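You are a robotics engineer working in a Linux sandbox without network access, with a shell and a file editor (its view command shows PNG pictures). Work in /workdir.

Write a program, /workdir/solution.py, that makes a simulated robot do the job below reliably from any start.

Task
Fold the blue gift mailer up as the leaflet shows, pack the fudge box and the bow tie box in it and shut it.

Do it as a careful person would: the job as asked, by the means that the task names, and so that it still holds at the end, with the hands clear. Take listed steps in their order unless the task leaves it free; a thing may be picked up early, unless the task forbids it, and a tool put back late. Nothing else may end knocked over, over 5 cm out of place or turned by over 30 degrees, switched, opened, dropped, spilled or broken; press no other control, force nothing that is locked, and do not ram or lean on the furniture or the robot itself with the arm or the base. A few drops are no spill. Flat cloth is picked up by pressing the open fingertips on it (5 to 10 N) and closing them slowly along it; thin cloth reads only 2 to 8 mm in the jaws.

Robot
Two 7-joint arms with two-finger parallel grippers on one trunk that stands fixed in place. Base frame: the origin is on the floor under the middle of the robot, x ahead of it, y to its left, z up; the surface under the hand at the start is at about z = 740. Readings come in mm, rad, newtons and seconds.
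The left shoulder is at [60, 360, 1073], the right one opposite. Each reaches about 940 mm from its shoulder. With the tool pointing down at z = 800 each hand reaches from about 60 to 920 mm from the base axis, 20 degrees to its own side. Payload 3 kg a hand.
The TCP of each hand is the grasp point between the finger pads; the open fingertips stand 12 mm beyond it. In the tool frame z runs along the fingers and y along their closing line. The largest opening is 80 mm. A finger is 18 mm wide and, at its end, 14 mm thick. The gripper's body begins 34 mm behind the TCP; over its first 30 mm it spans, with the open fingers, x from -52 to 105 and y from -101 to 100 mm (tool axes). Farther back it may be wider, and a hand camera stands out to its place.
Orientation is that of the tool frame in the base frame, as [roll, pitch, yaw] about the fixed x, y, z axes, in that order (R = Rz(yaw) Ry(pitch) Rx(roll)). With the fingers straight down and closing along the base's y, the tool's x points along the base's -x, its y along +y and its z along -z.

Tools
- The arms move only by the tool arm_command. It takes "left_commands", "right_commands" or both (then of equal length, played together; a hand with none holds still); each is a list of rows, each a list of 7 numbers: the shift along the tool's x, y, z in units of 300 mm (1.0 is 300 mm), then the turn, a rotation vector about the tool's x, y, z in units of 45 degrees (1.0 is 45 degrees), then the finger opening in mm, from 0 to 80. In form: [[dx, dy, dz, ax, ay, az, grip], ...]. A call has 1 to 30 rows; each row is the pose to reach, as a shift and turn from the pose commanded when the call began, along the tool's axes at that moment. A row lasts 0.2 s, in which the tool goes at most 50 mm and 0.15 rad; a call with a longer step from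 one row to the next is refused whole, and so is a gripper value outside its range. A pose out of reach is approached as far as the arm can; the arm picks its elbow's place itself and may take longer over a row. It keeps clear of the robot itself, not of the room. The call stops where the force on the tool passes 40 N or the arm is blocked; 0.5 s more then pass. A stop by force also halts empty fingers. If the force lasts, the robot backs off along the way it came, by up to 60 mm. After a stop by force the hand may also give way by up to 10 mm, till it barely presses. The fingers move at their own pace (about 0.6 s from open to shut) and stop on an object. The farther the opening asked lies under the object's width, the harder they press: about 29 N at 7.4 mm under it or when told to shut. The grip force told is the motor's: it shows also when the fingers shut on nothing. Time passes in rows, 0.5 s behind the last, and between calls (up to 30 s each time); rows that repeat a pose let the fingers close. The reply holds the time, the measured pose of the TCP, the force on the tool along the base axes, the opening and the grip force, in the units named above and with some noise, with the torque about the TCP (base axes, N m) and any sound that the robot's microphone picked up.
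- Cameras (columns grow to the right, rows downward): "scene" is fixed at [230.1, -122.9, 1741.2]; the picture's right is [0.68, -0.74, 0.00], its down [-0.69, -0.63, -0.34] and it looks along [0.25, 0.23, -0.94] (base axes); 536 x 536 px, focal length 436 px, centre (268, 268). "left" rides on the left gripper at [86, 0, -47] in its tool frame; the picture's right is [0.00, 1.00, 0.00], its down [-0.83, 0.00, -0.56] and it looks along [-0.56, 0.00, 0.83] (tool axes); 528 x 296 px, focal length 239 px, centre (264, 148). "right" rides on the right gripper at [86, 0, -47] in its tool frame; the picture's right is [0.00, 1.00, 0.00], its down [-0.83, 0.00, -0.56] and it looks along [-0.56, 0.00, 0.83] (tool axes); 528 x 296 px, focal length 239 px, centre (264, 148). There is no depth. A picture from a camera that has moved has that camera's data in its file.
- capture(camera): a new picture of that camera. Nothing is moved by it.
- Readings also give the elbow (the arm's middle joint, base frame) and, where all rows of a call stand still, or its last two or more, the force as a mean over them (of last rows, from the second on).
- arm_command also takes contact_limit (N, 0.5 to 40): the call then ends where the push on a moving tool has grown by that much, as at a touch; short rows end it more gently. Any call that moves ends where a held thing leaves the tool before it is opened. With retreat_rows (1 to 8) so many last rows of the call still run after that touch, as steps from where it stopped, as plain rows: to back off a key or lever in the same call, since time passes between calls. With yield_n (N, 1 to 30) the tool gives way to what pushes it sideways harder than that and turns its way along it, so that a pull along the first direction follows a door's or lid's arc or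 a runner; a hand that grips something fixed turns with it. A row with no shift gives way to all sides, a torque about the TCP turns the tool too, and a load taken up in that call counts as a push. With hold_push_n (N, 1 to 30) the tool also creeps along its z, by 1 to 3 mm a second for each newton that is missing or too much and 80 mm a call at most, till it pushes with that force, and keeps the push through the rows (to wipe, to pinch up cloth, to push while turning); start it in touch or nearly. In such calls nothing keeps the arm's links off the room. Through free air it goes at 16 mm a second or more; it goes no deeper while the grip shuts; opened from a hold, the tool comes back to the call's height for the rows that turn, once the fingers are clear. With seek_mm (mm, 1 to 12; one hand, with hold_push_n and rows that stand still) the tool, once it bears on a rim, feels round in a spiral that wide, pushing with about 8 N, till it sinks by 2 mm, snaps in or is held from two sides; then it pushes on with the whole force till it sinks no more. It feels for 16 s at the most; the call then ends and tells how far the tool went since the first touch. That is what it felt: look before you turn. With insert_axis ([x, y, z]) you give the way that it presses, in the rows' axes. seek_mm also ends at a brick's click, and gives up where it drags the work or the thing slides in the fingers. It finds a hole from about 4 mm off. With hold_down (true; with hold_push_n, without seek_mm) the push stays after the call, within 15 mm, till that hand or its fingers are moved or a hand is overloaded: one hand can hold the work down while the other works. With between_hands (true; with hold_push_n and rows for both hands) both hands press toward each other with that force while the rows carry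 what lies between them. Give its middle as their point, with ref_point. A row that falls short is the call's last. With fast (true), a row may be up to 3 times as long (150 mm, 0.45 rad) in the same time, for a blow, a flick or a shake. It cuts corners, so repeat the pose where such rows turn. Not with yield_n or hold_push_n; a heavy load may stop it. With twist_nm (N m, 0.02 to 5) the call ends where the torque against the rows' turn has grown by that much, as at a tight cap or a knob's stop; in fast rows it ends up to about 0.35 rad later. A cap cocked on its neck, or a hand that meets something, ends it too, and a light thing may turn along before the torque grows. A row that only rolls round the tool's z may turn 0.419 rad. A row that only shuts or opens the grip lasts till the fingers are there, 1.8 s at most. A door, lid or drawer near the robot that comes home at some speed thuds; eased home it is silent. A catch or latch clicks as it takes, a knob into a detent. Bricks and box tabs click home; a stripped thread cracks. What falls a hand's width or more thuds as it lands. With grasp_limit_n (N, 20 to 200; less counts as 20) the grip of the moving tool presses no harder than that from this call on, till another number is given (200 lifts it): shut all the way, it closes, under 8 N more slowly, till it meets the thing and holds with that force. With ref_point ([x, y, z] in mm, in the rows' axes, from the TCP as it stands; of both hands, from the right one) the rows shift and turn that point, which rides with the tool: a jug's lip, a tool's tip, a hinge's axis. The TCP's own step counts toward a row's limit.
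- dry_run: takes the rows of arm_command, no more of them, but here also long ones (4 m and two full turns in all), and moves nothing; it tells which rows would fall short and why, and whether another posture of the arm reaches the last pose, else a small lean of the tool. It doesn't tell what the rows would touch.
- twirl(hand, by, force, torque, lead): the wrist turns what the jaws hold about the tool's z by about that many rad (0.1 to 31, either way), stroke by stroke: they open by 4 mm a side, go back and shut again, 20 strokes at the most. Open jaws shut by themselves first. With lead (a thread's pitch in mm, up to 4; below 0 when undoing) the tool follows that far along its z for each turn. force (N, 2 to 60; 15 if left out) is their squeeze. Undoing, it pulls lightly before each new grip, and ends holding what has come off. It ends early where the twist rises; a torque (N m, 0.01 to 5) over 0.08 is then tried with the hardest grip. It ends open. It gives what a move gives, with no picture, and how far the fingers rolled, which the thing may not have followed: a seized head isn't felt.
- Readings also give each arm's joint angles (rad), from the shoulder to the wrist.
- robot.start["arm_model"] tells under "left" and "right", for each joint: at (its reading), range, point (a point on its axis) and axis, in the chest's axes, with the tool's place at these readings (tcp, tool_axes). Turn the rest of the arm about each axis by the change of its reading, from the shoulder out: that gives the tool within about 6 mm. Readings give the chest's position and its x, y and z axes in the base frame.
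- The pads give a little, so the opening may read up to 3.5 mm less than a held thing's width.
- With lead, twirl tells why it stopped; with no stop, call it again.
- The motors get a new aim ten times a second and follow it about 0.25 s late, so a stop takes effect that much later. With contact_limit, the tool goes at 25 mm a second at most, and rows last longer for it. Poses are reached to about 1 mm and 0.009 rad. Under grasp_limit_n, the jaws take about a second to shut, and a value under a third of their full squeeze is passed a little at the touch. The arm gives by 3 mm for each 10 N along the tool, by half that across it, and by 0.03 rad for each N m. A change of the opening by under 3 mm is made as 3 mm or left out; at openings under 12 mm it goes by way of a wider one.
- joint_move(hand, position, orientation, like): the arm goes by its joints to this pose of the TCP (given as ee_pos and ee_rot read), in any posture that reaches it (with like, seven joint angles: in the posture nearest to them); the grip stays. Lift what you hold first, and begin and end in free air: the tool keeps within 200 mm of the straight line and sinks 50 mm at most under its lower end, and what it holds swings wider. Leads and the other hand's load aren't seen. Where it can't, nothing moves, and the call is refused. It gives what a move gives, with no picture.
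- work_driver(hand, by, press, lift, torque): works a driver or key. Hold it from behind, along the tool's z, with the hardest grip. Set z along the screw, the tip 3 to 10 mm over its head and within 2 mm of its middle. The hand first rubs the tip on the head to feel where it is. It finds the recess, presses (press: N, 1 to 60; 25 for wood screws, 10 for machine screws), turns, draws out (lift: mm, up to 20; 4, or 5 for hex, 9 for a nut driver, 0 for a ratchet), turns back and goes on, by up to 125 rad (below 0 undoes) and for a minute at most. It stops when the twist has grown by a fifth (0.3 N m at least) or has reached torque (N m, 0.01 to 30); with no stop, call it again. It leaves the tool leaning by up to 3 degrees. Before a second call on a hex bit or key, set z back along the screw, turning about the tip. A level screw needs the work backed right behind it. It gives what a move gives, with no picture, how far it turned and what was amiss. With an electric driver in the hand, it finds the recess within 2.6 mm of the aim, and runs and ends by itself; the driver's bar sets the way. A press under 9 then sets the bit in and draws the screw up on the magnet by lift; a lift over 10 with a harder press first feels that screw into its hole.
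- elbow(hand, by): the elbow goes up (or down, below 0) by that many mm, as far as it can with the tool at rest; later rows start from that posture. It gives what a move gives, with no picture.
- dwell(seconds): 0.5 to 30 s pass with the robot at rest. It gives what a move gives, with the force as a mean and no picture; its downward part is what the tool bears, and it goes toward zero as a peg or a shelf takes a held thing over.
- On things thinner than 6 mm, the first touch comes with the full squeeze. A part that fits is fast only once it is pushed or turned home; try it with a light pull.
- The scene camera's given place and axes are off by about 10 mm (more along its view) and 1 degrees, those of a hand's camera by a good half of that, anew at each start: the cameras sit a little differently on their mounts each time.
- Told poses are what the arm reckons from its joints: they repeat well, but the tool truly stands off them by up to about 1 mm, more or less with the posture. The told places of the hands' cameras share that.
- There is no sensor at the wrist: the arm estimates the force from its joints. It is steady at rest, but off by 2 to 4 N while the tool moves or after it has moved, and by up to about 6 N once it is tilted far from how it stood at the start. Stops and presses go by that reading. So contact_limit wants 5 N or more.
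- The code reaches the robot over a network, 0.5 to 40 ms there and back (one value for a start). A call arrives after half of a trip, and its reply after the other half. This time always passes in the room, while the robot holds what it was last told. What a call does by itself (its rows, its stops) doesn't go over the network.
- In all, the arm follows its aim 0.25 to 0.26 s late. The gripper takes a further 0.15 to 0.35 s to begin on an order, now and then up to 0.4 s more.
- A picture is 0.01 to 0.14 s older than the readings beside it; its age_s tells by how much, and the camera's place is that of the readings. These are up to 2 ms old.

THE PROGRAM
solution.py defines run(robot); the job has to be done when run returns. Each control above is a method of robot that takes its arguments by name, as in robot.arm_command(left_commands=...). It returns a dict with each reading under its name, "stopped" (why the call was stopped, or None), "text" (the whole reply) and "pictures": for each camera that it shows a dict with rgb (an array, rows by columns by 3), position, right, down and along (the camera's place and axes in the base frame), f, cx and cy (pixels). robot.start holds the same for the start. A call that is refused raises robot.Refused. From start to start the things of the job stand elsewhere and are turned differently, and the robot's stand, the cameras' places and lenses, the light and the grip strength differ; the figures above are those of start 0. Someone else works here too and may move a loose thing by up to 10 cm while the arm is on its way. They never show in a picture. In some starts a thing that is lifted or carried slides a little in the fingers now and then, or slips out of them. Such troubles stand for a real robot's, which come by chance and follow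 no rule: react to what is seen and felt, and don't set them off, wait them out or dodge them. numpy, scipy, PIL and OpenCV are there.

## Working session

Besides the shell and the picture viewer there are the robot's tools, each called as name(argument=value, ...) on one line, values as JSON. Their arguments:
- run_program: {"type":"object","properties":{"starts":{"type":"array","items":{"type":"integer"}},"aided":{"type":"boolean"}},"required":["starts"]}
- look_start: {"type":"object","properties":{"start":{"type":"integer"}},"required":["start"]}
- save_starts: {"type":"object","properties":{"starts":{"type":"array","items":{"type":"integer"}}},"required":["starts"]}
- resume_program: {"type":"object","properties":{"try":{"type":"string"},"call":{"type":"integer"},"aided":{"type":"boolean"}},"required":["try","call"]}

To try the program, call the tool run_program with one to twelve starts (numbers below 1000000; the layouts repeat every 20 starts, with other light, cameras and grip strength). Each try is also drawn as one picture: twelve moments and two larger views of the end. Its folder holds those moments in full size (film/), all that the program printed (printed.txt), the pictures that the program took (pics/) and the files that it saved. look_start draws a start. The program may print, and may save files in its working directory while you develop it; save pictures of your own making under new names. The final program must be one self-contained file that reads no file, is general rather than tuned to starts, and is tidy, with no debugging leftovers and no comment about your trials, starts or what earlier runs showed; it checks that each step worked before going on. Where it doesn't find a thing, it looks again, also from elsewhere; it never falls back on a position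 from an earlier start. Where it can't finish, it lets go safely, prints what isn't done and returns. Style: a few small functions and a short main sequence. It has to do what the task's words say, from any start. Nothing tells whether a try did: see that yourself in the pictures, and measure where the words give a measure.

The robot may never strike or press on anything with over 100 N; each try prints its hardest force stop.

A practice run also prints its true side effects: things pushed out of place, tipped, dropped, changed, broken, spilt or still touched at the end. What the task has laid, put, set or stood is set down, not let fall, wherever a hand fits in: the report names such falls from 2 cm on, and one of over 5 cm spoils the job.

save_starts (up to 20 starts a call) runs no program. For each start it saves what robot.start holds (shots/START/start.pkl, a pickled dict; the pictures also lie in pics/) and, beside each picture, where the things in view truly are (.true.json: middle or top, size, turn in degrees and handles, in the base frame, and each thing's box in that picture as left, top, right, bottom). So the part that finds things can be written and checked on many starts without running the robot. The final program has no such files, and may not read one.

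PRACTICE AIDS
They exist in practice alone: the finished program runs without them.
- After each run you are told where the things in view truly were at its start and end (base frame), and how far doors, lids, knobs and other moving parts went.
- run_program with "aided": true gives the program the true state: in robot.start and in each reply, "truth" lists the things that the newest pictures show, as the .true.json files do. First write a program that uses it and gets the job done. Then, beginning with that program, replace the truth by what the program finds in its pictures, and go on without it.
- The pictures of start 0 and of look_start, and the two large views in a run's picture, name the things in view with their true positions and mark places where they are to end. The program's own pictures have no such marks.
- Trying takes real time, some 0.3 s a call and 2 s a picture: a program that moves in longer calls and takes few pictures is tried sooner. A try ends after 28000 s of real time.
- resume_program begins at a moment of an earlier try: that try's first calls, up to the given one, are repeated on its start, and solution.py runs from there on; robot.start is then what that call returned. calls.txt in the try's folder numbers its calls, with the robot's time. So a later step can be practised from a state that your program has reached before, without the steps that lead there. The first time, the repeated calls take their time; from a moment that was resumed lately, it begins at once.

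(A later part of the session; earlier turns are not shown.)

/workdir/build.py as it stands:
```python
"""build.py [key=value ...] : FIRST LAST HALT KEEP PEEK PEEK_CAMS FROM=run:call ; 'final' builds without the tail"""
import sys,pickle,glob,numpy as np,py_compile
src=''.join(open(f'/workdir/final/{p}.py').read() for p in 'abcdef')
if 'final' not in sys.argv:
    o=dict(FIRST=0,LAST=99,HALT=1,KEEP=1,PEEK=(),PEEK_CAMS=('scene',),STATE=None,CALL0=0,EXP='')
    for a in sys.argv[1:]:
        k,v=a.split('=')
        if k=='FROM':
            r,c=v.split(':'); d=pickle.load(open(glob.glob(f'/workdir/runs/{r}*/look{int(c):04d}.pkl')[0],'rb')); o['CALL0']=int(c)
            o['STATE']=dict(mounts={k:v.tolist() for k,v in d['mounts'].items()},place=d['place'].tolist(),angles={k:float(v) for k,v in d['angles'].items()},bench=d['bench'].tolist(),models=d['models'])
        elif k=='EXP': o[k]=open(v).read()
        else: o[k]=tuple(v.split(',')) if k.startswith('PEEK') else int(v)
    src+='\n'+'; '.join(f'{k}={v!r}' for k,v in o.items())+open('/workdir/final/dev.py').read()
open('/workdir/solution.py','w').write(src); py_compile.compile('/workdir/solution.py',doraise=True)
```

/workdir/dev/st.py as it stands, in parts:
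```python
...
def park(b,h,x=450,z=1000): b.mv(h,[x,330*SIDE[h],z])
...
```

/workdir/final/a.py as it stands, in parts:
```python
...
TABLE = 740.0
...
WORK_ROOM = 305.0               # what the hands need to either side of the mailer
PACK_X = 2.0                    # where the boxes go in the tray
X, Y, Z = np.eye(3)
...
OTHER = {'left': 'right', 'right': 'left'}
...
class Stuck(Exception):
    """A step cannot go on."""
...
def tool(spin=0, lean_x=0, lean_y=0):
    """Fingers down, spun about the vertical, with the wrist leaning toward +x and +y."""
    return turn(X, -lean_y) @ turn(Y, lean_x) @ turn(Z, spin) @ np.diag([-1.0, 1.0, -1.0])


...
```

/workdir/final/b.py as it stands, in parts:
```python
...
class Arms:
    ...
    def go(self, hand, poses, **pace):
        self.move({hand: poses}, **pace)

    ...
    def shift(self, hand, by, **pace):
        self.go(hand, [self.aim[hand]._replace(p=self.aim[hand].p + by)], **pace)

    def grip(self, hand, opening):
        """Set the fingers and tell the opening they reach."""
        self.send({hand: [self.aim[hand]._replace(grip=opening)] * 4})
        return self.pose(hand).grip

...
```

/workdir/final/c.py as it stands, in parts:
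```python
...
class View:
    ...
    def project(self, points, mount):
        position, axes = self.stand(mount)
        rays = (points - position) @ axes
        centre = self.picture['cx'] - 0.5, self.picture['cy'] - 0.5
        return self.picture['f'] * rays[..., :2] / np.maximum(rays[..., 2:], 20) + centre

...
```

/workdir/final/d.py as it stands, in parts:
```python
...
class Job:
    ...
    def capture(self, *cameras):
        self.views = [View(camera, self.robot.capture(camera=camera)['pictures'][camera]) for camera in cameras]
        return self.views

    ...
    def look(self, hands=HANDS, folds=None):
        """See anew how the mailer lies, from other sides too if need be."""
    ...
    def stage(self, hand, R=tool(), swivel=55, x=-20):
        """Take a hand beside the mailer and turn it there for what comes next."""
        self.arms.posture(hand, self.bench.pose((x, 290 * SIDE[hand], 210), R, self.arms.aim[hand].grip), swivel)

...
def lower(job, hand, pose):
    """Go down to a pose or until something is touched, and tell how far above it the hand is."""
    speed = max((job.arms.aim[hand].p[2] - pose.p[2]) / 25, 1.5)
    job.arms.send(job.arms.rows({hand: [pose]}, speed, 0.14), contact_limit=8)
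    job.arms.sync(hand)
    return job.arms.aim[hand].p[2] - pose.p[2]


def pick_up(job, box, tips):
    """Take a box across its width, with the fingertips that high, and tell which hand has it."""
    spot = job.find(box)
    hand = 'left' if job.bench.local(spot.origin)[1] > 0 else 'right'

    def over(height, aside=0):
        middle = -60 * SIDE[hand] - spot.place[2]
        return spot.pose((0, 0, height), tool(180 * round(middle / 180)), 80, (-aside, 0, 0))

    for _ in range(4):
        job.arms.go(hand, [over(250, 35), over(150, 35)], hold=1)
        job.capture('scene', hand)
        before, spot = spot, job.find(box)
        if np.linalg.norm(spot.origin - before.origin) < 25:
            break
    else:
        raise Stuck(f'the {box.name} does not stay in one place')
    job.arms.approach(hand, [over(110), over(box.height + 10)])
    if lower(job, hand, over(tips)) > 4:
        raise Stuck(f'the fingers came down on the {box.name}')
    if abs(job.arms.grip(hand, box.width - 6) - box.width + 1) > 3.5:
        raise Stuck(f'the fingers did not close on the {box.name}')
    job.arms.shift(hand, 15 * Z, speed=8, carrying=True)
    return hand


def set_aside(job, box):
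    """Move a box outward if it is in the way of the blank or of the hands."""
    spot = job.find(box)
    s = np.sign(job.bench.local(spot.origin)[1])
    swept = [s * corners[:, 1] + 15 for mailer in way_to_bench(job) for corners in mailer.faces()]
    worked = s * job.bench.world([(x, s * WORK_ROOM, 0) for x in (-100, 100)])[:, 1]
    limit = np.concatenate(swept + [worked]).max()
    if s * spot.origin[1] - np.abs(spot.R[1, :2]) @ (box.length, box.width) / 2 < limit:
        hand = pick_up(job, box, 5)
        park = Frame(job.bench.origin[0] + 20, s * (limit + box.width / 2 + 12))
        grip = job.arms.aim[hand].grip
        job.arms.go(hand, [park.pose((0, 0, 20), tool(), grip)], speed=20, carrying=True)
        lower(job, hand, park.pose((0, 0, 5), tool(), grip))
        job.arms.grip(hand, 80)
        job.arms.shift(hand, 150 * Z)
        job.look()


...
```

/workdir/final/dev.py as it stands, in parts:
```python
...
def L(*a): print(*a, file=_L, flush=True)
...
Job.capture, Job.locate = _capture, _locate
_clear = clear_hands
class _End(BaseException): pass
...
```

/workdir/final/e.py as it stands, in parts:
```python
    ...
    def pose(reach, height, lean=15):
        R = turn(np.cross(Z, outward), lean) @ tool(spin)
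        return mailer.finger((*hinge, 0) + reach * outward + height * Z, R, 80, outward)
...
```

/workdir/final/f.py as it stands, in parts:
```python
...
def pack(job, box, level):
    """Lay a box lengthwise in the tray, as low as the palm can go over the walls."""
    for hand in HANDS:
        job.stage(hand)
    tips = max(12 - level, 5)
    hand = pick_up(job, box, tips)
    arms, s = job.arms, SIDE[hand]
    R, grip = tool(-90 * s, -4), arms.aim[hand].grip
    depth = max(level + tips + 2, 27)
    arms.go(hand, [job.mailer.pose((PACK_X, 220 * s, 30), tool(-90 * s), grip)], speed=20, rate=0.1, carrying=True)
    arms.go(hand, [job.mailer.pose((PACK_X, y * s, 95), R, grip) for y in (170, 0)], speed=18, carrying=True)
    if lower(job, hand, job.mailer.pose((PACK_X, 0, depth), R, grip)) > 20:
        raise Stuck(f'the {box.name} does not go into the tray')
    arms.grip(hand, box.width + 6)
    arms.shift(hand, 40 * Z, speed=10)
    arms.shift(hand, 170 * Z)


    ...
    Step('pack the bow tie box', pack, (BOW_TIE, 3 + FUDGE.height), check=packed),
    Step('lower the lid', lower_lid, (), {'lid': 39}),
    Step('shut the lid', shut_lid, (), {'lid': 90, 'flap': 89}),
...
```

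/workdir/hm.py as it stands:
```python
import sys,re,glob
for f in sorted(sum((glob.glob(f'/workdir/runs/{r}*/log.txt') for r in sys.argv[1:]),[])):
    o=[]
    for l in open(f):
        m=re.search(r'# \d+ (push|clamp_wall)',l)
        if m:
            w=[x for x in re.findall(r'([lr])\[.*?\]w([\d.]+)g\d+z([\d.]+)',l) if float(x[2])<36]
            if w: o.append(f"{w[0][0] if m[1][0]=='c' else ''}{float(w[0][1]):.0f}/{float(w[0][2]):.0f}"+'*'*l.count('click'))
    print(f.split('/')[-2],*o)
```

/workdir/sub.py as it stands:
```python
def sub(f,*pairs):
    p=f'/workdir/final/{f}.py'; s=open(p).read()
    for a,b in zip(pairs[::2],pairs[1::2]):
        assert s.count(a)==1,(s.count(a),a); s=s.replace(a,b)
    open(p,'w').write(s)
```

```bash
cd /workdir && python3 - <<'E'
from sub import sub
sub('d','''def pick_up(job, box, tips):''','''def overhang(job, hand, box):
    """How far the box between the fingers sticks out toward the hand's camera."""
    view, (p, R, _) = job.capture(hand)[0], job.arms.pose(hand)
    reach = np.arange(-20, 82, 2)
    spots = np.array([[(*(p + R @ (x, y, 0))[:2], TABLE) for y in range(-18, 19, 3)] for x in reach])
    covered = view.at(view.masks[box.colour], view.project(spots, job.mounts[hand])).mean(1) > 0.3
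    return reach[covered].max(initial=-20)


def pick_up(job, box, tips):''',
'''    job.arms.shift(hand, 15 * Z, speed=8, carrying=True)
    return hand
''','''    if abs(overhang(job, hand, box) - box.length / 2) > 16:
        raise Stuck(f'the fingers are not at the middle of the {box.name}')
    job.arms.shift(hand, LIFT * Z, speed=8, carrying=True)
    return hand


def put_down(job, hand, way):
    """Carry the box along a way that ends just over the table, and set it down there."""
    job.arms.go(hand, way, speed=20, rate=0.1, carrying=True)
    lower(job, hand, way[-1]._replace(p=way[-1].p - (LIFT + 1) * Z))
    job.arms.grip(hand, 80)
    job.arms.shift(hand, 150 * Z)
''',
'''        grip = job.arms.aim[hand].grip
        job.arms.go(hand, [park.pose((0, 0, 20), tool(), grip)], speed=20, carrying=True)
        lower(job, hand, park.pose((0, 0, 5), tool(), grip))
        job.arms.grip(hand, 80)
        job.arms.shift(hand, 150 * Z)
''','''        put_down(job, hand, [park.pose((0, 0, 6 + LIFT), tool(), job.arms.aim[hand].grip)])
''')
sub('a','''PACK_X = 2.0 ''','''LIFT = 15.0                     # how high over the table a box is carried
PACK_X = 2.0 ''')
sub('f','''    R, grip = tool(-90 * s, -4), arms.aim[hand].grip
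    depth = max(level + tips + 2, 27)
    arms.go(hand, [job.mailer.pose((PACK_X, 220 * s, 30), tool(-90 * s), grip)], speed=20, rate=0.1, carrying=True)
    arms.go(hand, [job.mailer.pose((PACK_X, y * s, 95), R, grip) for y in (170, 0)], speed=18, carrying=True)
    if lower(job, hand, job.mailer.pose((PACK_X, 0, depth), R, grip)) > 20:
        raise''','''    taken = arms.aim[hand]

    def at(y, z, lean=-4):
        return job.mailer.pose((PACK_X, y * s, z), tool(-90 * s, lean), taken.grip)

    job.look([OTHER[hand]])
    job.stage(OTHER[hand])
    way = [at(220, 30, 0), at(170, 95), at(0, 95)]
    arms.go(hand, way, speed=18, rate=0.1, carrying=True)
    if lower(job, hand, at(0, max(level + tips + 2, 27))) > 20:
        put_down(job, hand, way[::-1] + [taken])
        raise''',"{'lid': 39}","{'lid': 34}")
sub('dev','''_clear = clear_hands''','''_over = overhang
def overhang(job, hand, box): r = _over(job, hand, box); L(' overhang', box.name, r - box.length / 2); return r
_clear = clear_hands''')
E
python3 build.py HALT=0 KEEP=0 && python3 fake.py 2>&1 | tail -3 | cut -c1-100
```

```text
  File "<string>", line 687, in pick_up
  File "<string>", line 658, in overhang
TypeError: 'NoneType' object is not subscriptable
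```

run_program(starts=[21,30,31,33,34,35], aided=true)

```text
start 21: the program ran to its end; ended at 962 s after 552 calls; force stops 0; side effects: none; picture: runs/099_start21/film.png
truly, at the start (base frame, mm): blue gift mailer middle [513.0, -2.0, 741.0], turned -106.0 degrees; fudge box middle [547.0, -395.0, 749.0], turned 121.0 degrees; blue gift mailer inside top [517.0, -4.0, 743.0], turned -106.0 degrees; bow tie box middle [547.0, 296.0, 749.0], turned 93.0 degrees; blue gift mailer left front ear middle [462.0, 132.0, 741.0], turned to -0.0 degrees (shut 90.0, open 0.0); blue gift mailer left inner wall middle [567.0, 184.0, 741.0], turned to 0.0 degrees (shut 90.0, open 0.0); blue gift mailer left wall top middle [558.0, 151.0, 741.0], turned to 0.0 degrees (shut 90.0, open 0.0); blue gift mailer left outer wall middle [548.0, 118.0, 741.0], turned to -0.0 degrees (shut 90.0, open 0.0); blue gift mailer right inner wall middle [459.0, -189.0, 741.0], turned to 0.0 degrees (shut 90.0, open 0.0); blue gift mailer right wall top middle [469.0, -156.0, 741.0], turned to 0.0 degrees (shut 90.0, open 0.0); blue gift mailer right outer wall middle [478.0, -123.0, 741.0], turned to -0.0 degrees (shut 90.0, open 0.0); blue gift mailer right back ear middle [564.0, -137.0, 741.0], turned to 0.0 degrees (shut 90.0, open 0.0); blue gift mailer front wall middle [429.0, 22.0, 741.0], turned to 0.0 degrees (shut 90.0, open 0.0); blue gift mailer left back ear middle [628.0, 84.0, 741.0], turned to 0.0 degrees (shut 90.0, open 0.0); blue gift mailer right front ear middle [398.0, -89.0, 741.0], turned to -0.0 degrees (shut 90.0, open 0.0); blue gift mailer right lid wing middle [652.0, -152.0, 741.0], turned to 0.0 degrees (shut 90.0, open 0.0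)
truly, at the end (base frame, mm): blue gift mailer left wall top middle [447.0, 90.0, 804.0], turned to 94.9 degrees (shut 90.0, open 0.0); blue gift mailer right wall top middle [452.0, -90.0, 805.0], turned to 88.4 degrees (shut 90.0, open 0.0); blue gift mailer left lid wing middle [448.0, 82.0, 780.0], turned to 90.1 degrees (shut 90.0, open 0.0); blue gift mailer right lid wing middle [452.0, -82.0, 780.0], turned to 89.6 degrees (shut 90.0, open 0.0); blue gift mailer left outer wall middle [447.0, 94.0, 773.0], turned to 89.6 degrees (shut 90.0, open 0.0); blue gift mailer right outer wall middle [452.0, -93.0, 773.0], turned to 89.6 degrees (shut 90.0, open 0.0); blue gift mailer left inner wall middle [447.0, 87.0, 773.0], turned to 85.1 degrees (shut 90.0, open 0.0); blue gift mailer right inner wall middle [452.0, -86.0, 774.0], turned to 91.0 degrees (shut 90.0, open 0.0); blue gift mailer lid middle [450.0, 0.0, 803.0], turned to 90.5 degrees (shut 90.0, open 0.0); blue gift mailer tuck flap middle [395.0, -1.0, 774.0], turned to 89.1 degrees (shut 90.0, open 0.0); blue gift mailer front wall middle [393.0, -1.0, 773.0], turned to 89.4 degrees (shut 90.0, open 0.0); blue gift mailer back wall middle [505.0, 2.0, 773.0], turned to 91.0 degrees (shut 90.0, open 0.0)
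truly, parts that move: blue gift mailer left front ear turns from 90 (shut) to 0 (open) degrees: -0 at the start, -5.8 to 144 on the way, 89.5 at the end; blue gift mailer left inner wall turns from 90 (shut) to 0 (open) degrees: 0 at the start, 0 to 99.2 on the way, 85.1 at the end; blue gift mailer left wall top turns from 90 (shut) to 0 (open) degrees: 0 at the start, -0.4 to 99.2 on the way, 94.9 at the end; blue gift mailer left outer wall turns from 90 (shut) to 0 (open) degrees: -0 at the start, -0.1 to 90.4 on the way, 89.6 at the end; blue gift mailer right inner wall turns from 90 (shut) to 0 (open) degrees: 0 at the start, 0 to 118.8 on the way, 91 at the end; blue gift mailer right wall top turns from 90 (shut) to 0 (open) degrees: 0 at the start, -0.6 to 89.7 on the way, 88.4 at the end; blue gift mailer right outer wall turns from 90 (shut) to 0 (open) degrees: -0 at the start, -0 to 93.2 on the way, 89.6 at the end; blue gift mailer right back ear turns from 90 (shut) to 0 (open) degrees: 0 at the start, -1 to 142 on the way, 89.5 at the end
done

start 30: the program ran to its end; ended at 951 s after 555 calls; force stops 0; side effects: none; picture: runs/099_start30/film.png
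truly, at the start (base frame, mm): blue gift mailer middle [468.0, 47.0, 741.0], turned -85.0 degrees; fudge box middle [472.0, -365.0, 749.0], turned -118.0 degrees; blue gift mailer inside top [472.0, 47.0, 743.0], turned -85.0 degrees; bow tie box middle [503.0, 340.0, 749.0], turned -101.0 degrees; blue gift mailer right inner wall middle [484.0, -146.0, 741.0], turned to 0.0 degrees (shut 90.0, open 0.0); blue gift mailer right wall top middle [482.0, -112.0, 741.0], turned to 0.0 degrees (shut 90.0, open 0.0); blue gift mailer right outer wall middle [479.0, -78.0, 741.0], turned to -0.0 degrees (shut 90.0, open 0.0); blue gift mailer right back ear middle [564.0, -60.0, 741.0], turned to 0.0 degrees (shut 90.0, open 0.0); blue gift mailer right lid wing middle [651.0, -43.0, 741.0], turned to 0.0 degrees (shut 90.0, open 0.0); blue gift mailer left wall top middle [455.0, 206.0, 741.0], turned to 0.0 degrees (shut 90.0, open 0.0); blue gift mailer left inner wall middle [452.0, 240.0, 741.0], turned to 0.0 degrees (shut 90.0, open 0.0); blue gift mailer left back ear middle [545.0, 169.0, 741.0], turned to 0.0 degrees (shut 90.0, open 0.0); blue gift mailer left outer wall middle [458.0, 172.0, 741.0], turned to -0.0 degrees (shut 90.0, open 0.0); blue gift mailer back wall middle [556.0, 54.0, 741.0], turned to -0.0 degrees (shut 90.0, open 0.0); blue gift mailer front wall middle [381.0, 40.0, 741.0], turned to 0.0 degrees (shut 90.0, open 0.0); blue gift mailer left lid wing middle [634.0, 166.0, 741.0], turned to 0.0 degrees (shut 90.0, open 0.0)
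truly, at the end (base frame, mm): blue gift mailer right wall top middle [446.0, -90.0, 805.0], turned to 89.1 degrees (shut 90.0, open 0.0); blue gift mailer left wall top middle [453.0, 90.0, 804.0], turned to 95.0 degrees (shut 90.0, open 0.0); blue gift mailer right lid wing middle [447.0, -82.0, 780.0], turned to 90.5 degrees (shut 90.0, open 0.0); blue gift mailer left lid wing middle [454.0, 81.0, 780.0], turned to 91.8 degrees (shut 90.0, open 0.0); blue gift mailer right outer wall middle [446.0, -94.0, 773.0], turned to 89.6 degrees (shut 90.0, open 0.0); blue gift mailer right inner wall middle [446.0, -86.0, 774.0], turned to 90.2 degrees (shut 90.0, open 0.0); blue gift mailer left outer wall middle [453.0, 93.0, 773.0], turned to 89.6 degrees (shut 90.0, open 0.0); blue gift mailer left inner wall middle [453.0, 87.0, 773.0], turned to 85.1 degrees (shut 90.0, open 0.0); blue gift mailer lid middle [450.0, 0.0, 803.0], turned to 90.7 degrees (shut 90.0, open 0.0); blue gift mailer tuck flap middle [396.0, 2.0, 773.0], turned to 88.9 degrees (shut 90.0, open 0.0); blue gift mailer front wall middle [393.0, 2.0, 773.0], turned to 89.3 degrees (shut 90.0, open 0.0); blue gift mailer back wall middle [505.0, -2.0, 773.0], turned to 91.0 degrees (shut 90.0, open 0.0)
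truly, parts that move: blue gift mailer right inner wall turns from 90 (shut) to 0 (open) degrees: 0 at the start, 0 to 112.5 on the way, 90.2 at the end; blue gift mailer right wall top turns from 90 (shut) to 0 (open) degrees: 0 at the start, -0.3 to 90.3 on the way, 89.1 at the end; blue gift mailer right outer wall turns from 90 (shut) to 0 (open) degrees: -0 at the start, -0 to 92.7 on the way, 89.6 at the end; blue gift mailer right back ear turns from 90 (shut) to 0 (open) degrees: 0 at the start, -1.1 to 140.9 on the way, 89.5 at the end; blue gift mailer right lid wing turns from 90 (shut) to 0 (open) degrees: 0 at the start, -3.6 to 153.7 on the way, 90.5 at the end; blue gift mailer left wall top turns from 90 (shut) to 0 (open) degrees: 0 at the start, -0.3 to 98.5 on the way, 95 at the end; blue gift mailer left inner wall turns from 90 (shut) to 0 (open) degrees: 0 at the start, 0 to 105.9 on the way, 85.1 at the end; blue gift mailer left back ear turns from 90 (shut) to 0 (open) degrees: 0 at the start, -3.7 to 140.9 on the way, 89.5 at the end
done

start 31: the program ran to its end; ended at 958 s after 543 calls; force stops 0; side effects: none; picture: runs/099_start31/film.png
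truly, at the start (base frame, mm): blue gift mailer middle [427.0, -53.0, 741.0], turned -96.0 degrees; fudge box middle [455.0, -409.0, 749.0], turned 88.0 degrees; blue gift mailer inside top [431.0, -53.0, 743.0], turned -96.0 degrees; bow tie box middle [430.0, 345.0, 749.0], turned -179.0 degrees; blue gift mailer left back ear middle [525.0, 53.0, 741.0], turned to 0.0 degrees (shut 90.0, open 0.0); blue gift mailer left lid wing middle [612.0, 34.0, 741.0], turned to 0.0 degrees (shut 90.0, open 0.0); blue gift mailer left inner wall middle [447.0, 140.0, 741.0], turned to 0.0 degrees (shut 90.0, open 0.0); blue gift mailer left wall top middle [444.0, 106.0, 741.0], turned to 0.0 degrees (shut 90.0, open 0.0); blue gift mailer left outer wall middle [440.0, 71.0, 741.0], turned to -0.0 degrees (shut 90.0, open 0.0); blue gift mailer back wall middle [515.0, -62.0, 741.0], turned to -0.0 degrees (shut 90.0, open 0.0); blue gift mailer lid middle [601.0, -71.0, 741.0], turned to -0.0 degrees (shut 90.0, open 0.0); blue gift mailer left front ear middle [353.0, 70.0, 741.0], turned to -0.0 degrees (shut 90.0, open 0.0); blue gift mailer tuck flap middle [683.0, -79.0, 741.0], turned to 0.0 degrees (shut 90.0, open 0.0); blue gift mailer right lid wing middle [591.0, -175.0, 741.0], turned to 0.0 degrees (shut 90.0, open 0.0); gift mailer leaflet middle [854.0, 18.0, 873.0], turned -85.0 degrees; blue gift mailer right back ear middle [502.0, -176.0, 741.0], turned to 0.0 degrees (shut 90.0, open 0.0)
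truly, at the end (base frame, mm): blue gift mailer left wall top middle [424.0, 89.0, 804.0], turned to 94.9 degrees (shut 90.0, open 0.0); blue gift mailer right wall top middle [434.0, -91.0, 805.0], turned to 88.1 degrees (shut 90.0, open 0.0); blue gift mailer left lid wing middle [425.0, 81.0, 781.0], turned to 91.1 degrees (shut 90.0, open 0.0); blue gift mailer right lid wing middle [434.0, -82.0, 781.0], turned to 90.8 degrees (shut 90.0, open 0.0); blue gift mailer left outer wall middle [424.0, 93.0, 773.0], turned to 89.6 degrees (shut 90.0, open 0.0); blue gift mailer left inner wall middle [424.0, 86.0, 773.0], turned to 85.4 degrees (shut 90.0, open 0.0); blue gift mailer right outer wall middle [434.0, -94.0, 773.0], turned to 89.6 degrees (shut 90.0, open 0.0); blue gift mailer right inner wall middle [434.0, -87.0, 774.0], turned to 91.3 degrees (shut 90.0, open 0.0); blue gift mailer lid middle [429.0, -1.0, 804.0], turned to 89.2 degrees (shut 90.0, open 0.0); blue gift mailer tuck flap middle [375.0, -4.0, 776.0], turned to 90.4 degrees (shut 90.0, open 0.0); blue gift mailer front wall middle [372.0, -4.0, 773.0], turned to 89.2 degrees (shut 90.0, open 0.0); blue gift mailer back wall middle [485.0, 2.0, 773.0], turned to 91.2 degrees (shut 90.0, open 0.0)
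truly, parts that move: blue gift mailer left back ear turns from 90 (shut) to 0 (open) degrees: 0 at the start, -3.7 to 140.1 on the way, 89.5 at the end; blue gift mailer left lid wing turns from 90 (shut) to 0 (open) degrees: 0 at the start, 0 to 153.7 on the way, 91.1 at the end; blue gift mailer left inner wall turns from 90 (shut) to 0 (open) degrees: 0 at the start, 0 to 100 on the way, 85.4 at the end; blue gift mailer left wall top turns from 90 (shut) to 0 (open) degrees: 0 at the start, -0.3 to 98.8 on the way, 94.9 at the end; blue gift mailer left outer wall turns from 90 (shut) to 0 (open) degrees: -0 at the start, -0.1 to 90.4 on the way, 89.6 at the end; blue gift mailer back wall turns from 90 (shut) to 0 (open) degrees: -0 at the start, -0 to 137.2 on the way, 91.2 at the end; blue gift mailer lid turns from 90 (shut) to 0 (open) degrees: -0 at the start, -113.5 to 89.2 on the way, 89.2 at the end; blue gift mailer left front ear turns from 90 (shut) to 0 (open) degrees: -0 at the start, -6.6 to 150.1 on the way, 89.5 at the end
done

start 33: the program ran to its end; ended at 1043 s after 625 calls; force stops 1, the hardest at 51 N; side effects: none; picture: runs/099_start33/film.png
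truly, at the start (base frame, mm): blue gift mailer middle [464.0, -21.0, 741.0], turned -126.0 degrees; fudge box middle [513.0, -327.0, 749.0], turned 113.0 degrees; blue gift mailer inside top [467.0, -23.0, 743.0], turned -126.0 degrees; bow tie box middle [484.0, 348.0, 749.0], turned -133.0 degrees; blue gift mailer left inner wall middle [578.0, 136.0, 741.0], turned to 0.0 degrees (shut 90.0, open 0.0); blue gift mailer left wall top middle [558.0, 109.0, 741.0], turned to 0.0 degrees (shut 90.0, open 0.0); blue gift mailer left front ear middle [462.0, 123.0, 741.0], turned to -0.0 degrees (shut 90.0, open 0.0); blue gift mailer left outer wall middle [538.0, 80.0, 741.0], turned to -0.0 degrees (shut 90.0, open 0.0); blue gift mailer right back ear middle [466.0, -165.0, 741.0], turned to 0.0 degrees (shut 90.0, open 0.0); blue gift mailer right lid wing middle [543.0, -209.0, 741.0], turned to 0.0 degrees (shut 90.0, open 0.0); blue gift mailer right wall top middle [370.0, -150.0, 741.0], turned to 0.0 degrees (shut 90.0, open 0.0); blue gift mailer right outer wall middle [390.0, -122.0, 741.0], turned to -0.0 degrees (shut 90.0, open 0.0); blue gift mailer right inner wall middle [350.0, -178.0, 741.0], turned to 0.0 degrees (shut 90.0, open 0.0); blue gift mailer left back ear middle [602.0, 21.0, 741.0], turned to 0.0 degrees (shut 90.0, open 0.0); blue gift mailer back wall middle [535.0, -73.0, 741.0], turned to -0.0 degrees (shut 90.0, open 0.0); blue gift mailer lid middle [605.0, -123.0, 741.0], turned to -0.0 degrees (shut 90.0, open 0.0)
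truly, at the end (base frame, mm): blue gift mailer middle [425.0, 2.0, 742.0], turned -83.0 degrees; fudge box middle [429.0, 1.0, 752.0], turned 97.0 degrees; bow tie box middle [428.0, 1.0, 770.0], turned -83.0 degrees; blue gift mailer left wall top middle [414.0, 91.0, 804.0], turned to 95.0 degrees (shut 90.0, open 0.0); blue gift mailer left lid wing middle [411.0, 82.0, 804.0], turned to 91.0 degrees (shut 90.0, open 0.0); blue gift mailer right wall top middle [437.0, -88.0, 805.0], turned to 88.5 degrees (shut 90.0, open 0.0); blue gift mailer right lid wing middle [432.0, -79.0, 804.0], turned to 91.0 degrees (shut 90.0, open 0.0); blue gift mailer tuck flap middle [376.0, -4.0, 818.0], turned to 103.0 degrees (shut 90.0, open 0.0); blue gift mailer lid middle [431.0, 3.0, 825.0], turned to 67.9 degrees (shut 90.0, open 0.0); blue gift mailer left outer wall middle [413.0, 95.0, 773.0], turned to 89.6 degrees (shut 90.0, open 0.0); blue gift mailer right outer wall middle [437.0, -91.0, 773.0], turned to 89.6 degrees (shut 90.0, open 0.0); blue gift mailer front wall middle [369.0, -5.0, 773.0], turned to 89.3 degrees (shut 90.0, open 0.0); blue gift mailer back wall middle [481.0, 9.0, 773.0], turned to 90.1 degrees (shut 90.0, open 0.0)
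truly, parts that move: blue gift mailer left inner wall turns from 90 (shut) to 0 (open) degrees: 0 at the start, 0 to 104.1 on the way, 85.2 at the end; blue gift mailer left wall top turns from 90 (shut) to 0 (open) degrees: 0 at the start, -0.4 to 98.5 on the way, 95 at the end; blue gift mailer left front ear turns from 90 (shut) to 0 (open) degrees: -0 at the start, -7 to 146.6 on the way, 89.5 at the end; blue gift mailer left outer wall turns from 90 (shut) to 0 (open) degrees: -0 at the start, -0 to 90.4 on the way, 89.6 at the end; blue gift mailer right back ear turns from 90 (shut) to 0 (open) degrees: 0 at the start, -1.1 to 142.4 on the way, 89.5 at the end; blue gift mailer right lid wing turns from 90 (shut) to 0 (open) degrees: 0 at the start, -4 to 154.3 on the way, 91 at the end; blue gift mailer right wall top turns from 90 (shut) to 0 (open) degrees: 0 at the start, -0.4 to 89.8 on the way, 88.5 at the end; blue gift mailer right outer wall turns from 90 (shut) to 0 (open) degrees: -0 at the start, -0 to 93.2 on the way, 89.6 at the end
Trouble while trying to pack the bow tie box: stopped in row 18 (left hand): the held thing left the tool; the commanded pose is now the measured one
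Trouble while trying to shut the lid: stopped in row 13 (right hand): the force on the tool passed its limit at 51 N (the readings are from after the stop); the commanded pose is now the measured one
done

start 34: the program ran to its end; ended at 952 s after 561 calls; force stops 0; side effects: none; picture: runs/099_start34/film.png
truly, at the start (base frame, mm): blue gift mailer middle [426.0, -29.0, 741.0], turned -110.0 degrees; fudge box middle [396.0, -361.0, 749.0], turned -150.0 degrees; blue gift mailer inside top [430.0, -31.0, 743.0], turned -110.0 degrees; bow tie box middle [388.0, 252.0, 749.0], turned -155.0 degrees; blue gift mailer left back ear middle [547.0, 49.0, 741.0], turned to 0.0 degrees (shut 90.0, open 0.0); blue gift mailer left inner wall middle [493.0, 153.0, 741.0], turned to 0.0 degrees (shut 90.0, open 0.0); blue gift mailer right lid wing middle [555.0, -188.0, 741.0], turned to 0.0 degrees (shut 90.0, open 0.0); blue gift mailer left wall top middle [481.0, 121.0, 741.0], turned to 0.0 degrees (shut 90.0, open 0.0); blue gift mailer left lid wing middle [627.0, 10.0, 741.0], turned to 0.0 degrees (shut 90.0, open 0.0); blue gift mailer left outer wall middle [469.0, 88.0, 741.0], turned to -0.0 degrees (shut 90.0, open 0.0); blue gift mailer right back ear middle [469.0, -167.0, 741.0], turned to 0.0 degrees (shut 90.0, open 0.0); blue gift mailer back wall middle [509.0, -59.0, 741.0], turned to -0.0 degrees (shut 90.0, open 0.0); blue gift mailer left front ear middle [384.0, 108.0, 741.0], turned to -0.0 degrees (shut 90.0, open 0.0); blue gift mailer right inner wall middle [360.0, -212.0, 741.0], turned to 0.0 degrees (shut 90.0, open 0.0); blue gift mailer lid middle [590.0, -89.0, 741.0], turned to -0.0 degrees (shut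 90.0, open 0.0); blue gift mailer tuck flap middle [668.0, -117.0, 741.0], turned to 0.0 degrees (shut 90.0, open 0.0)
truly, at the end (base frame, mm): blue gift mailer right wall top middle [427.0, -91.0, 805.0], turned to 88.5 degrees (shut 90.0, open 0.0); blue gift mailer left wall top middle [434.0, 89.0, 804.0], turned to 94.9 degrees (shut 90.0, open 0.0); blue gift mailer right lid wing middle [428.0, -82.0, 779.0], turned to 91.4 degrees (shut 90.0, open 0.0); blue gift mailer right outer wall middle [427.0, -94.0, 773.0], turned to 89.6 degrees (shut 90.0, open 0.0); blue gift mailer left lid wing middle [435.0, 80.0, 779.0], turned to 91.4 degrees (shut 90.0, open 0.0); blue gift mailer right inner wall middle [427.0, -87.0, 774.0], turned to 90.8 degrees (shut 90.0, open 0.0); blue gift mailer left outer wall middle [434.0, 92.0, 773.0], turned to 89.6 degrees (shut 90.0, open 0.0); blue gift mailer left inner wall middle [434.0, 86.0, 773.0], turned to 85.3 degrees (shut 90.0, open 0.0); blue gift mailer lid middle [431.0, -1.0, 802.0], turned to 91.4 degrees (shut 90.0, open 0.0); blue gift mailer front wall middle [374.0, 1.0, 773.0], turned to 89.4 degrees (shut 90.0, open 0.0); blue gift mailer tuck flap middle [377.0, 1.0, 772.0], turned to 88.2 degrees (shut 90.0, open 0.0); blue gift mailer back wall middle [487.0, -3.0, 773.0], turned to 91.0 degrees (shut 90.0, open 0.0)
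truly, parts that move: blue gift mailer left back ear turns from 90 (shut) to 0 (open) degrees: 0 at the start, -3.7 to 140.4 on the way, 89.5 at the end; blue gift mailer left inner wall turns from 90 (shut) to 0 (open) degrees: 0 at the start, 0 to 100.4 on the way, 85.3 at the end; blue gift mailer right lid wing turns from 90 (shut) to 0 (open) degrees: 0 at the start, -3.6 to 154.4 on the way, 91.4 at the end; blue gift mailer left wall top turns from 90 (shut) to 0 (open) degrees: 0 at the start, -0.4 to 98.4 on the way, 94.9 at the end; blue gift mailer left lid wing turns from 90 (shut) to 0 (open) degrees: 0 at the start, 0 to 154.6 on the way, 91.4 at the end; blue gift mailer left outer wall turns from 90 (shut) to 0 (open) degrees: -0 at the start, -0 to 90.4 on the way, 89.6 at the end; blue gift mailer right back ear turns from 90 (shut) to 0 (open) degrees: 0 at the start, -1.1 to 139.5 on the way, 89.5 at the end; blue gift mailer back wall turns from 90 (shut) to 0 (open) degrees: -0 at the start, -0 to 137.2 on the way, 91 at the end
done

start 35: the program ran to its end; ended at 1098 s after 620 calls; force stops 1, the hardest at 43 N; side effects: post box on the floor; post tie on the floor; picture: runs/099_start35/film.png
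truly, at the start (base frame, mm): blue gift mailer middle [443.0, -29.0, 741.0], turned -111.0 degrees; fudge box middle [507.0, -274.0, 749.0], turned 1.0 degrees; blue gift mailer inside top [447.0, -31.0, 743.0], turned -111.0 degrees; bow tie box middle [479.0, 362.0, 749.0], turned 79.0 degrees; blue gift mailer left inner wall middle [511.0, 153.0, 741.0], turned to 0.0 degrees (shut 90.0, open 0.0); blue gift mailer right lid wing middle [570.0, -189.0, 741.0], turned to 0.0 degrees (shut 90.0, open 0.0); blue gift mailer left wall top middle [499.0, 120.0, 741.0], turned to 0.0 degrees (shut 90.0, open 0.0); blue gift mailer right back ear middle [484.0, -167.0, 741.0], turned to 0.0 degrees (shut 90.0, open 0.0); blue gift mailer left outer wall middle [487.0, 88.0, 741.0], turned to -0.0 degrees (shut 90.0, open 0.0); blue gift mailer left front ear middle [402.0, 109.0, 741.0], turned to -0.0 degrees (shut 90.0, open 0.0); blue gift mailer left back ear middle [564.0, 48.0, 741.0], turned to 0.0 degrees (shut 90.0, open 0.0); blue gift mailer right inner wall middle [375.0, -211.0, 741.0], turned to 0.0 degrees (shut 90.0, open 0.0); blue gift mailer right wall top middle [387.0, -179.0, 741.0], turned to 0.0 degrees (shut 90.0, open 0.0); blue gift mailer lid middle [606.0, -91.0, 741.0], turned to -0.0 degrees (shut 90.0, open 0.0); blue gift mailer tuck flap middle [684.0, -120.0, 741.0], turned to 0.0 degrees (shut 90.0, open 0.0); blue gift mailer right outer wall middle [399.0, -146.0, 741.0], turned to -0.0 degrees (shut 90.0, open 0.0)
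truly, at the end (base frame, mm): blue gift mailer middle [207.0, -167.0, 58.0], turned -139.0 degrees; fudge box middle [291.0, -248.0, 12.0], turned 93.0 degrees; bow tie box middle [468.0, -350.0, 9.0], turned 135.0 degrees
truly, parts that move: blue gift mailer left inner wall turns from 90 (shut) to 0 (open) degrees: 0 at the start, 0 to 108.4 on the way, 70.5 at the end; blue gift mailer right lid wing turns from 90 (shut) to 0 (open) degrees: 0 at the start, -3.3 to 152.5 on the way, 88.9 at the end; blue gift mailer left wall top turns from 90 (shut) to 0 (open) degrees: 0 at the start, -0.5 to 99.3 on the way, 50.4 at the end; blue gift mailer right back ear turns from 90 (shut) to 0 (open) degrees: 0 at the start, -1.1 to 138 on the way, 89.5 at the end; blue gift mailer left outer wall turns from 90 (shut) to 0 (open) degrees: -0 at the start, -0.1 to 90.4 on the way, 45 at the end; blue gift mailer left front ear turns from 90 (shut) to 0 (open) degrees: -0 at the start, -1.1 to 148.1 on the way, 85.9 at the end; blue gift mailer left back ear turns from 90 (shut) to 0 (open) degrees: 0 at the start, -3.7 to 140.8 on the way, 86.4 at the end; blue gift mailer right inner wall turns from 90 (shut) to 0 (open) degrees: 0 at the start, 0 to 122.2 on the way, 91.3 at the end
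Trouble while trying to fold and lock the left side: the tabs did not click
Trouble while trying to lower the lid: stopped in row 13 (left hand): the force on the tool passed its limit at 43 N (the readings are from after the stop); the commanded pose is now the measured one
Stopped: the mailer is not to be seen as it should be
```

```bash
cd /workdir && python3 lg.py 099 | cut -c1-250 | head -40; grep -h overhang runs/099*/log.txt | tr '\n' ' ' | sed 's/overhang//g; s/ box//g'; python3 hm.py 099 | cut -c1-150
```

```text
099_start21 bench [450.  -0.  -0.] 0:51 1:103 2:128 3:152 4:183 5:215 6:228 7:251 8:316 9:366 10:393 11:420 12:448 13:474 14:504 15:528 16:552 | err [(-1.3, 2.3), (-0.9, 2.3), (-0.7, 0.7)] misfit 0.06
099_start30 bench [450.  -0.  -0.] 0:51 1:102 2:126 3:151 4:182 5:214 6:227 7:249 8:313 9:363 10:390 11:417 12:445 13:477 14:507 15:531 16:555 | err [(-0.9, 2.3), (-0.6, 1.4), (-0.9, 0.2)] misfit 0.03
099_start31 bench [427.  -0.  -0.] 0:38 1:89 2:114 3:138 4:169 5:201 6:214 7:236 8:300 9:350 10:378 11:405 12:433 13:465 14:495 15:519 16:543 | err [(-0.9, 1.4), (-1.8, 0.8), (-0.1, 0.9)] misfit 0.05
099_start33 bench [450.  -0.  -0.] 0:73 1:123 2:147 3:171 4:203 5:235 6:248 7:270 8:336 9:386 10:413 11:440 12:468 13:501 14!:540 14:569 15:593 16:625 | err [(-0.2, 2.6), (-1.1, 0.9), (-1.0, 0.5)] misfit 0.12
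    # 522 pack:1111 l[-1, 1, 1]w43.7g0z35.1 r[1, -1, -1]w80.2g0z210.3  stopped in row 18 (left hand): the held thing left the tool; the commanded pose is  
    TROUBLE stopped in row 18 (left hand): the held thing left the tool; the commanded pose is now the measured one 
    [453.0, 0.0] -3 t0 ba=89 fr=89 Lli=85 Lwi=91 Lwa=90 Lri=95 li=-69 Rwi=91 Rwa=90 Rri=89 fl=62
    look 540 [0.0] err [1.8, 0.1, 0.1] [453.0, 0.0] -3 t0 ba=89 fr=89 Lli=85 Lwi=91 Lwa=90 Lri=95 li=-69 Rli=91 Rwi=91 Rwa=90 Rri=89 fl=62 | off: Lli+4 Lri-6 li-3
    # 606 shut_lid:1160 l[-2, 5, 6]w70.3g0z63.6 r[1, 1, 4]w59.7g0z88.8  stopped in row 13 (right hand): the force on the tool passed its limit at 51 N (th 
    TROUBLE stopped in row 13 (right hand): the force on the tool passed its limit at 51 N (the readings are from after the stop); the commanded pose is n 
    [425.0, 4.0] 7 t0 ba=90 fr=89 Lbe=90 Lli=85 Lwi=110 Lwa=90 Lri=95 li=68 Rfe=90 Rli=91 Rwi=91 Rwa=90 Rri=88 fl=103
099_start34 bench [427.  -0.  -0.] 0:54 1:106 2:130 3:154 4:185 5:218 6:231 7:253 8:318 9:368 10:395 11:423 12:451 13:483 14:513 15:537 16:561 | err [(-0.3, 1.7), (-0.8, 1.8), (-0.9, 0.4)] misfit 0.03
099_start35 bench [443.  -0.  -0.] 0:51 1:103 2:127 3:151 4:182 5:213 6:226 7:249 8:313 9:376 10:404 11:431 12:459 13:492 14:521 15!:549 15!:572 | err [(-0.8, 97.2), (-12.3, 24.4), (-13.8, 12.9)] misfit 0.83
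    # 357 push:280<press_home:1005<fold_second_side:1037 l[1, 7, 26]w11.2g2z22.1 r[1, 1, 7]w2.8g20z40.6 
    TROUBLE the tabs did not click 
    [452.0, 0.0] 1 t0 ba=88 fr=88 Lbe=90 Lfe=90 Lli=108 Lwa=90 Lri=69 Rfe=90 Rli=91 Rwi=15 Rwa=90 Rri=88
    look 549 [0.43, 0.93, 0.29, 0.59] err [1.3, 1.2, -0.6] [361.0, -29.0] -12 t0 ba=90 Lbe=86 Lfe=85 Lli=61 Lwi=86 Lwa=45 Lri=59 Rfe=90 Rli=91 Rwi=89 Rwa=90 Rri=88 fl=67 | off: Lbe+3 Lfe+4 Lli+28 Lwi+5 Lwa+34 Lri+30 li+5 Rwa-3 fl-6
    look 572 [0.73, 0.93, 0.53, 0.23] err [0.6, 0.1, 0.2] [265.0, -41.0] -13 t0 Lbe=86 Lfe=85 Lli=70 Lwi=87 Lwa=42 Lri=52 li=-6 Rli=91 Rwi=89 Rwa=90 Rri=88 fl=64 | off: Lfe+4 Lli+19 Lwi+4 Lwa+36 Lri+37
    # 584 lower_lid:1139 l[4, 2, 9]w70.0g0z68.5 r[1, -1, 0]w79.8g0z141.8  stopped in row 13 (left hand): the force on the tool passed its limit at 43 N (t 
    TROUBLE stopped in row 13 (left hand): the force on the tool passed its limit at 43 N (the readings are from after the stop); the commanded pose is no 
    [249.0, -36.0] -20 t10 ba=90 fr=89 Lbe=93 Lfe=94 Lli=75 Lwi=89 Lwa=45 Lri=47 li=9 Rli=91 Rwi=89 Rwa=90 Rri=88 fl=64
    look 610 [0.9, 0.88, 0.91, 0.83] err [26.8, -12.3, -13.8] [241.0, -29.0] 0 t32 ba=90 fr=90 Lbe=86 Lli=71 Lwi=87 Lwa=45 Lri=50 li=-2 Rli=91 Rwi=89 Rwa= 
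    STOPPED the mailer is not to be seen as it should be 
    
  bow tie 0.0   fudge -1.0   bow tie -2.0   bow tie -2.0   fudge -9.0   bow tie -2.0   fudge -9.0   bow tie -2.0   fudge -11.0   bow tie 8.0   fudge -3.0   bow tie -4.0   bow tie -2.0   bow tie -2.0   fudge -1.0   bow tie -2.0   fudge -1.0   fudge -3.0   bow tie -2.0 099_start21 r9/27 9/22 11/20** 20/20 l19/32 l16/31 l9/30** 9/19 11/19 20/19
099_start30 r9/26 9/20** 10/20 19/20 l19/31 l9/31 9/20** 10/20 19/20
099_start31 r9/28 10/20** 11/20 20/20 l20/31 l16/30 l10/28** 10/20 11/20 20/20
099_start33 r9/27 10/21** 11/20 20/20 l19/32 l10/30 10/20** 11/20 20/20
099_start34 r9/26 10/20** 11/20 20/20 l19/31 l10/30** 10/20 11/20 20/20
099_start35 r11/28 10/21** 11/20 20/20 l20/31 l19/30 l16/29 l12/27 12/22 12/22 12/22 12/22 11/22 12/22 11/22 11/22 11/22 11/22
```

```bash
cd /workdir && python3 lg.py 099_start35 -v 340 349 | cut -c1-110; python3 lg.py 099_start33 -v 598 606 | cut -c1-175; tail -3 runs/099_start33/log.txt | cut -c1-230
```

```text
# 340 roll_liner:984<fold_second_side:1036 l[2,2,2]w40.9g1z45.4 r[0,-1,8]w2.8g20z40.9
# 341 roll_liner:984<fold_second_side:1036 l[2,0,1]w29.1g2z32.6 r[0,-2,9]w2.8g20z40.9
# 342 roll_liner:984<fold_second_side:1036 l[0,-3,9]w21.3g9z30.6 r[1,0,8]w2.8g20z40.9
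# 343 roll_liner:985<fold_second_side:1036 l[-1,-7,3]w20.4g10z31.3 r[2,3,8]w2.8g20z40.8
# 344 clamp_wall:994<roll_liner:986<fold_second_side:1036 l[-1,-8,11]w20.2g19z31.3 r[2,3,8]w2.8g20z40.8
# 345 clamp_wall:997<roll_liner:986<fold_second_side:1036 l[-3,-4,9]w18.8g16z30.0 r[2,3,8]w2.8g20z40.8
# 346 clamp_wall:997<roll_liner:986<fold_second_side:1036 l[0,-2,6]w16.0g20z29.0 r[2,4,8]w2.8g20z40.8
# 347 clamp_wall:997<roll_liner:986<fold_second_side:1036 l[1,2,6]w11.8g11z27.4 r[1,2,8]w2.8g20z40.8
# 348 push:280<press_home:1004<fold_second_side:1037 l[-1,4,26]w11.5g12z22.0 r[2,2,8]w2.8g21z40.8
# 349 push:280<press_home:1005<fold_second_side:1037 l[-2,5,23]w11.8g5z21.9 r[1,2,8]w2.8g20z40.7
# 598 approach:258<pin:575<pin_rim:593 l[-3,1,3]w69.9g0z77.6 r[0,0,0]w80.2g0z254.5
# 599 pin:577<pin_rim:593<shut_lid:1147 l[-3,1,12]w69.9g1z64.9 r[0,0,0]w80.2g0z254.6
# 600 shift:262<bear:275<pin:578 l[-2,2,24]w69.9g0z63.6 r[0,0,0]w80.2g0z254.6
# 601 overlook:501<look:539<shut_lid:1148 l[0,2,24]w69.9g0z63.6 r[2,-1,0]w80.2g0z254.9
look 603 [0.01] err [2.6,-0.0,-0.5] [430.0,6.0] 11 t0 ba=91 fr=89 Lli=85 Lwi=95 Lwa=90 Lri=95 li=31 Rli=91 Rwi=91 Rwa=90 Rri=88 fl=62 | off: fr+4 Lli+4 Lri-6
# 604 approach:258<shut_lid:1157 l[-2,4,27]w70.3g1z63.4 r[0,-1,-1]w47.9g0z153.2
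# 605 shut_lid:1158 l[-2,3,24]w70.3g1z63.3 r[2,-1,4]w48.6g3z83.7
# 606 shut_lid:1160 l[-2,5,6]w70.3g0z63.6 r[1,1,4]w59.7g0z88.8  stopped in row 13 (right hand): the force on the tool passed its limit at 51 N (the readin
TROUBLE stopped in row 13 (right hand): the force on the tool passed its limit at 51 N (the readings are from after the stop); the commanded pose is now the measured one
[425.0,4.0] 7 t0 ba=90 fr=89 Lbe=90 Lli=85 Lwi=110 Lwa=90 Lri=95 li=68 Rfe=90 Rli=91 Rwi=91 Rwa=90 Rri=88 fl=103
  # 622 overlook:501<look:539 l[-2, 2, 2]w80.2g0z255.3 r[2, -1, 0]w79.8g0z255.7  
 look 625 [0.12, 0.16] err [2.2, 0.3, 0.3] [425.0, 2.0] 7 t0 ba=90 fr=89 Lbe=90 Lli=85 Lwi=91 Lwa=90 Lri=95 li=68 Rfe=90 Rwi=91 Rwa=90 Rri=88 fl=103 | off: fr+4 Lli+4 Lri-6 li+22 fl-14
STEP 16 shut the lid ok call 625 t 1043
```

```bash
cd /workdir && python3 lg.py 099_start33 -v 559 593 | grep -v "posture\|overlook" | cut -c1-125; ls runs/099_start33/pics | grep png | tail -22 | tr '\n' ' '
```

```text
# 561 pack:1111 l[0,2,2]w48.6g20z94.6 r[0,0,-1]w80.2g0z210.0
# 562 lower:651<pack:1112 l[0,-1,4]w48.3g20z33.9 r[0,0,-1]w80.2g0z210.0  stopped in row 25 (left hand): the force on the tool
# 563 grip:266<pack:1115 l[1,0,3]w56.2g0z33.9 r[0,0,-1]w80.2g0z209.9
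# 564 shift:262<pack:1116 l[-1,1,1]w56.2g0z73.9 r[0,0,-1]w80.2g0z209.9
# 565 shift:262<pack:1117 l[-1,2,1]w56.2g0z243.9 r[1,1,-1]w80.2g0z209.9
look 569 [0.0] err [1.9,0.1,0.1] [453.0,0.0] -3 t0 ba=89 fr=89 Lli=85 Lwi=91 Lwa=90 Lri=95 li=-68 Rli=91 Rwi=91 Rwa=90 Rri=89
STEP 14 pack the bow tie box ok call 569 t 954
# 572 pin_rim:592<lower_lid:1129 l[-3,0,3]w69.9g0z96.8 r[1,0,0]w80.2g0z255.3
# 573 pin:573<pin_rim:593<lower_lid:1129 l[-2,2,3]w69.9g0z80.0 r[0,1,-1]w80.2g0z255.2
# 574 approach:258<pin:575<pin_rim:593 l[-3,2,3]w69.9g0z77.0 r[0,0,0]w80.2g0z255.2
# 575 pin:577<pin_rim:593<lower_lid:1129 l[-3,1,12]w69.9g0z65.2 r[0,0,0]w80.2g0z255.2
# 576 shift:262<bear:275<pin:578 l[-4,-1,26]w69.9g0z65.1 r[0,0,0]w80.2g0z255.3
look 579 [0.0] err [1.7,-0.6,0.4] [453.0,0.0] -3 t0 ba=89 fr=89 Lli=85 Lwi=91 Lwa=90 Lri=95 li=-68 Rli=91 Rwi=91 Rwa=90 Rri=8
# 580 approach:258<lower_lid:1138 l[-3,-2,27]w69.9g0z65.1 r[0,1,-2]w80.2g0z80.7
# 581 lower_lid:1139 l[-2,-3,25]w69.9g0z65.1 r[0,0,3]w79.8g0z107.8
# 582 lower_lid:1139 l[-2,-2,25]w69.9g0z65.1 r[2,0,2]w79.8g0z84.9
# 583 wait:285<lower_lid:1140 l[-2,-2,25]w69.9g0z65.1 r[1,1,2]w80.2g0z85.2
# 584 lower_lid:1141 l[-3,-2,24]w69.9g0z65.1 r[0,-1,-2]w80.2g0z213.8
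# 585 shift:262<let_go:303<release:562 l[-2,-2,17]w69.9g0z65.1 r[0,0,-1]w80.2g0z213.8
# 586 shift:262<let_go:306<release:562 l[-2,1,2]w69.9g0z72.9 r[0,0,-1]w80.2g0z213.6
# 587 shift:262<let_go:307<release:562 l[-3,0,4]w69.9g0z102.1 r[0,-1,0]w80.2g0z213.6
look 593 [0.01,0.36] err [2.1,0.0,-0.3] [453.0,0.0] -3 t0 ba=91 fr=89 Lli=85 Lwi=91 Lwa=90 Lri=95 li=32 Rli=91 Rwi=91 Rwa=90 
STEP 15 lower the lid ok call 593 t 996
586_left.png 588_scene.png 589_left.png 593_left.png 596_scene.png 597_right.png 606_scene.png 607_left.png 608_right.png 617_scene.png 618_right.png 630_scene.png 631_left.png 632_right.png 641_scene.png 642_right.png 646_scene.png 647_left.png 648_right.png 662_scene.png 663_left.png 664_right.png 
```

```bash
cd /workdir && python3 lg.py 099_start33 -v 594 597 | cut -c1-125;  grep -n "^59[3-8] " runs/099_start33/calls.txt | tr '\n' ' '; grep -n "^5[67][0-9] " runs/099_start33/calls.txt | sed -n '10,14p' | tr '\n' ' '
```

```text
# 594 posture:289<stage:559<pin_rim:591 l[2,1,4]w80.2g0z201.2 r[-1,1,-1]w80.2g0z254.5
# 595 posture:291<stage:559<pin_rim:591 l[-3,1,3]w80.2g0z200.9 r[1,0,-1]w80.2g0z254.5
# 596 pin_rim:592<shut_lid:1147 l[-2,0,3]w69.9g0z96.2 r[-1,0,-1]w80.2g0z254.6
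# 597 pin:573<pin_rim:593<shut_lid:1147 l[-3,1,2]w69.9g1z80.1 r[0,0,0]w80.2g0z254.5
593:593 996.2 s capture 594:594 998.0 s arm_command 595:595 1002.7 s joint_move 596:596 1004.4 s arm_command 597:597 1005.3 s arm_command 598:598 1006.0 s arm_command 569:569 954.0 s capture 570:570 955.7 s arm_command 571:571 960.3 s joint_move 572:572 962.0 s arm_command 573:573 963.0 s arm_command 
```

```bash
cd /workdir && python3 - <<'E'
from sub import sub
sub('e','''(54, 87, 96, 42), (54, 62, 95.5, 36), (62, 42, 95.5, 28),
                     (72, 33, 95.5, 26)])''','''(50, 88, 96, 42), (45, 62, 95.5, 36), (56, 40, 95.5, 28),
                     (74, 33, 95.5, 26)])''')
E
python3 build.py FROM=099_start35:313 FIRST=9 LAST=10 KEEP=0 PEEK=roll_liner PEEK_CAMS=scene,left,right
```

```text
(no output)
```

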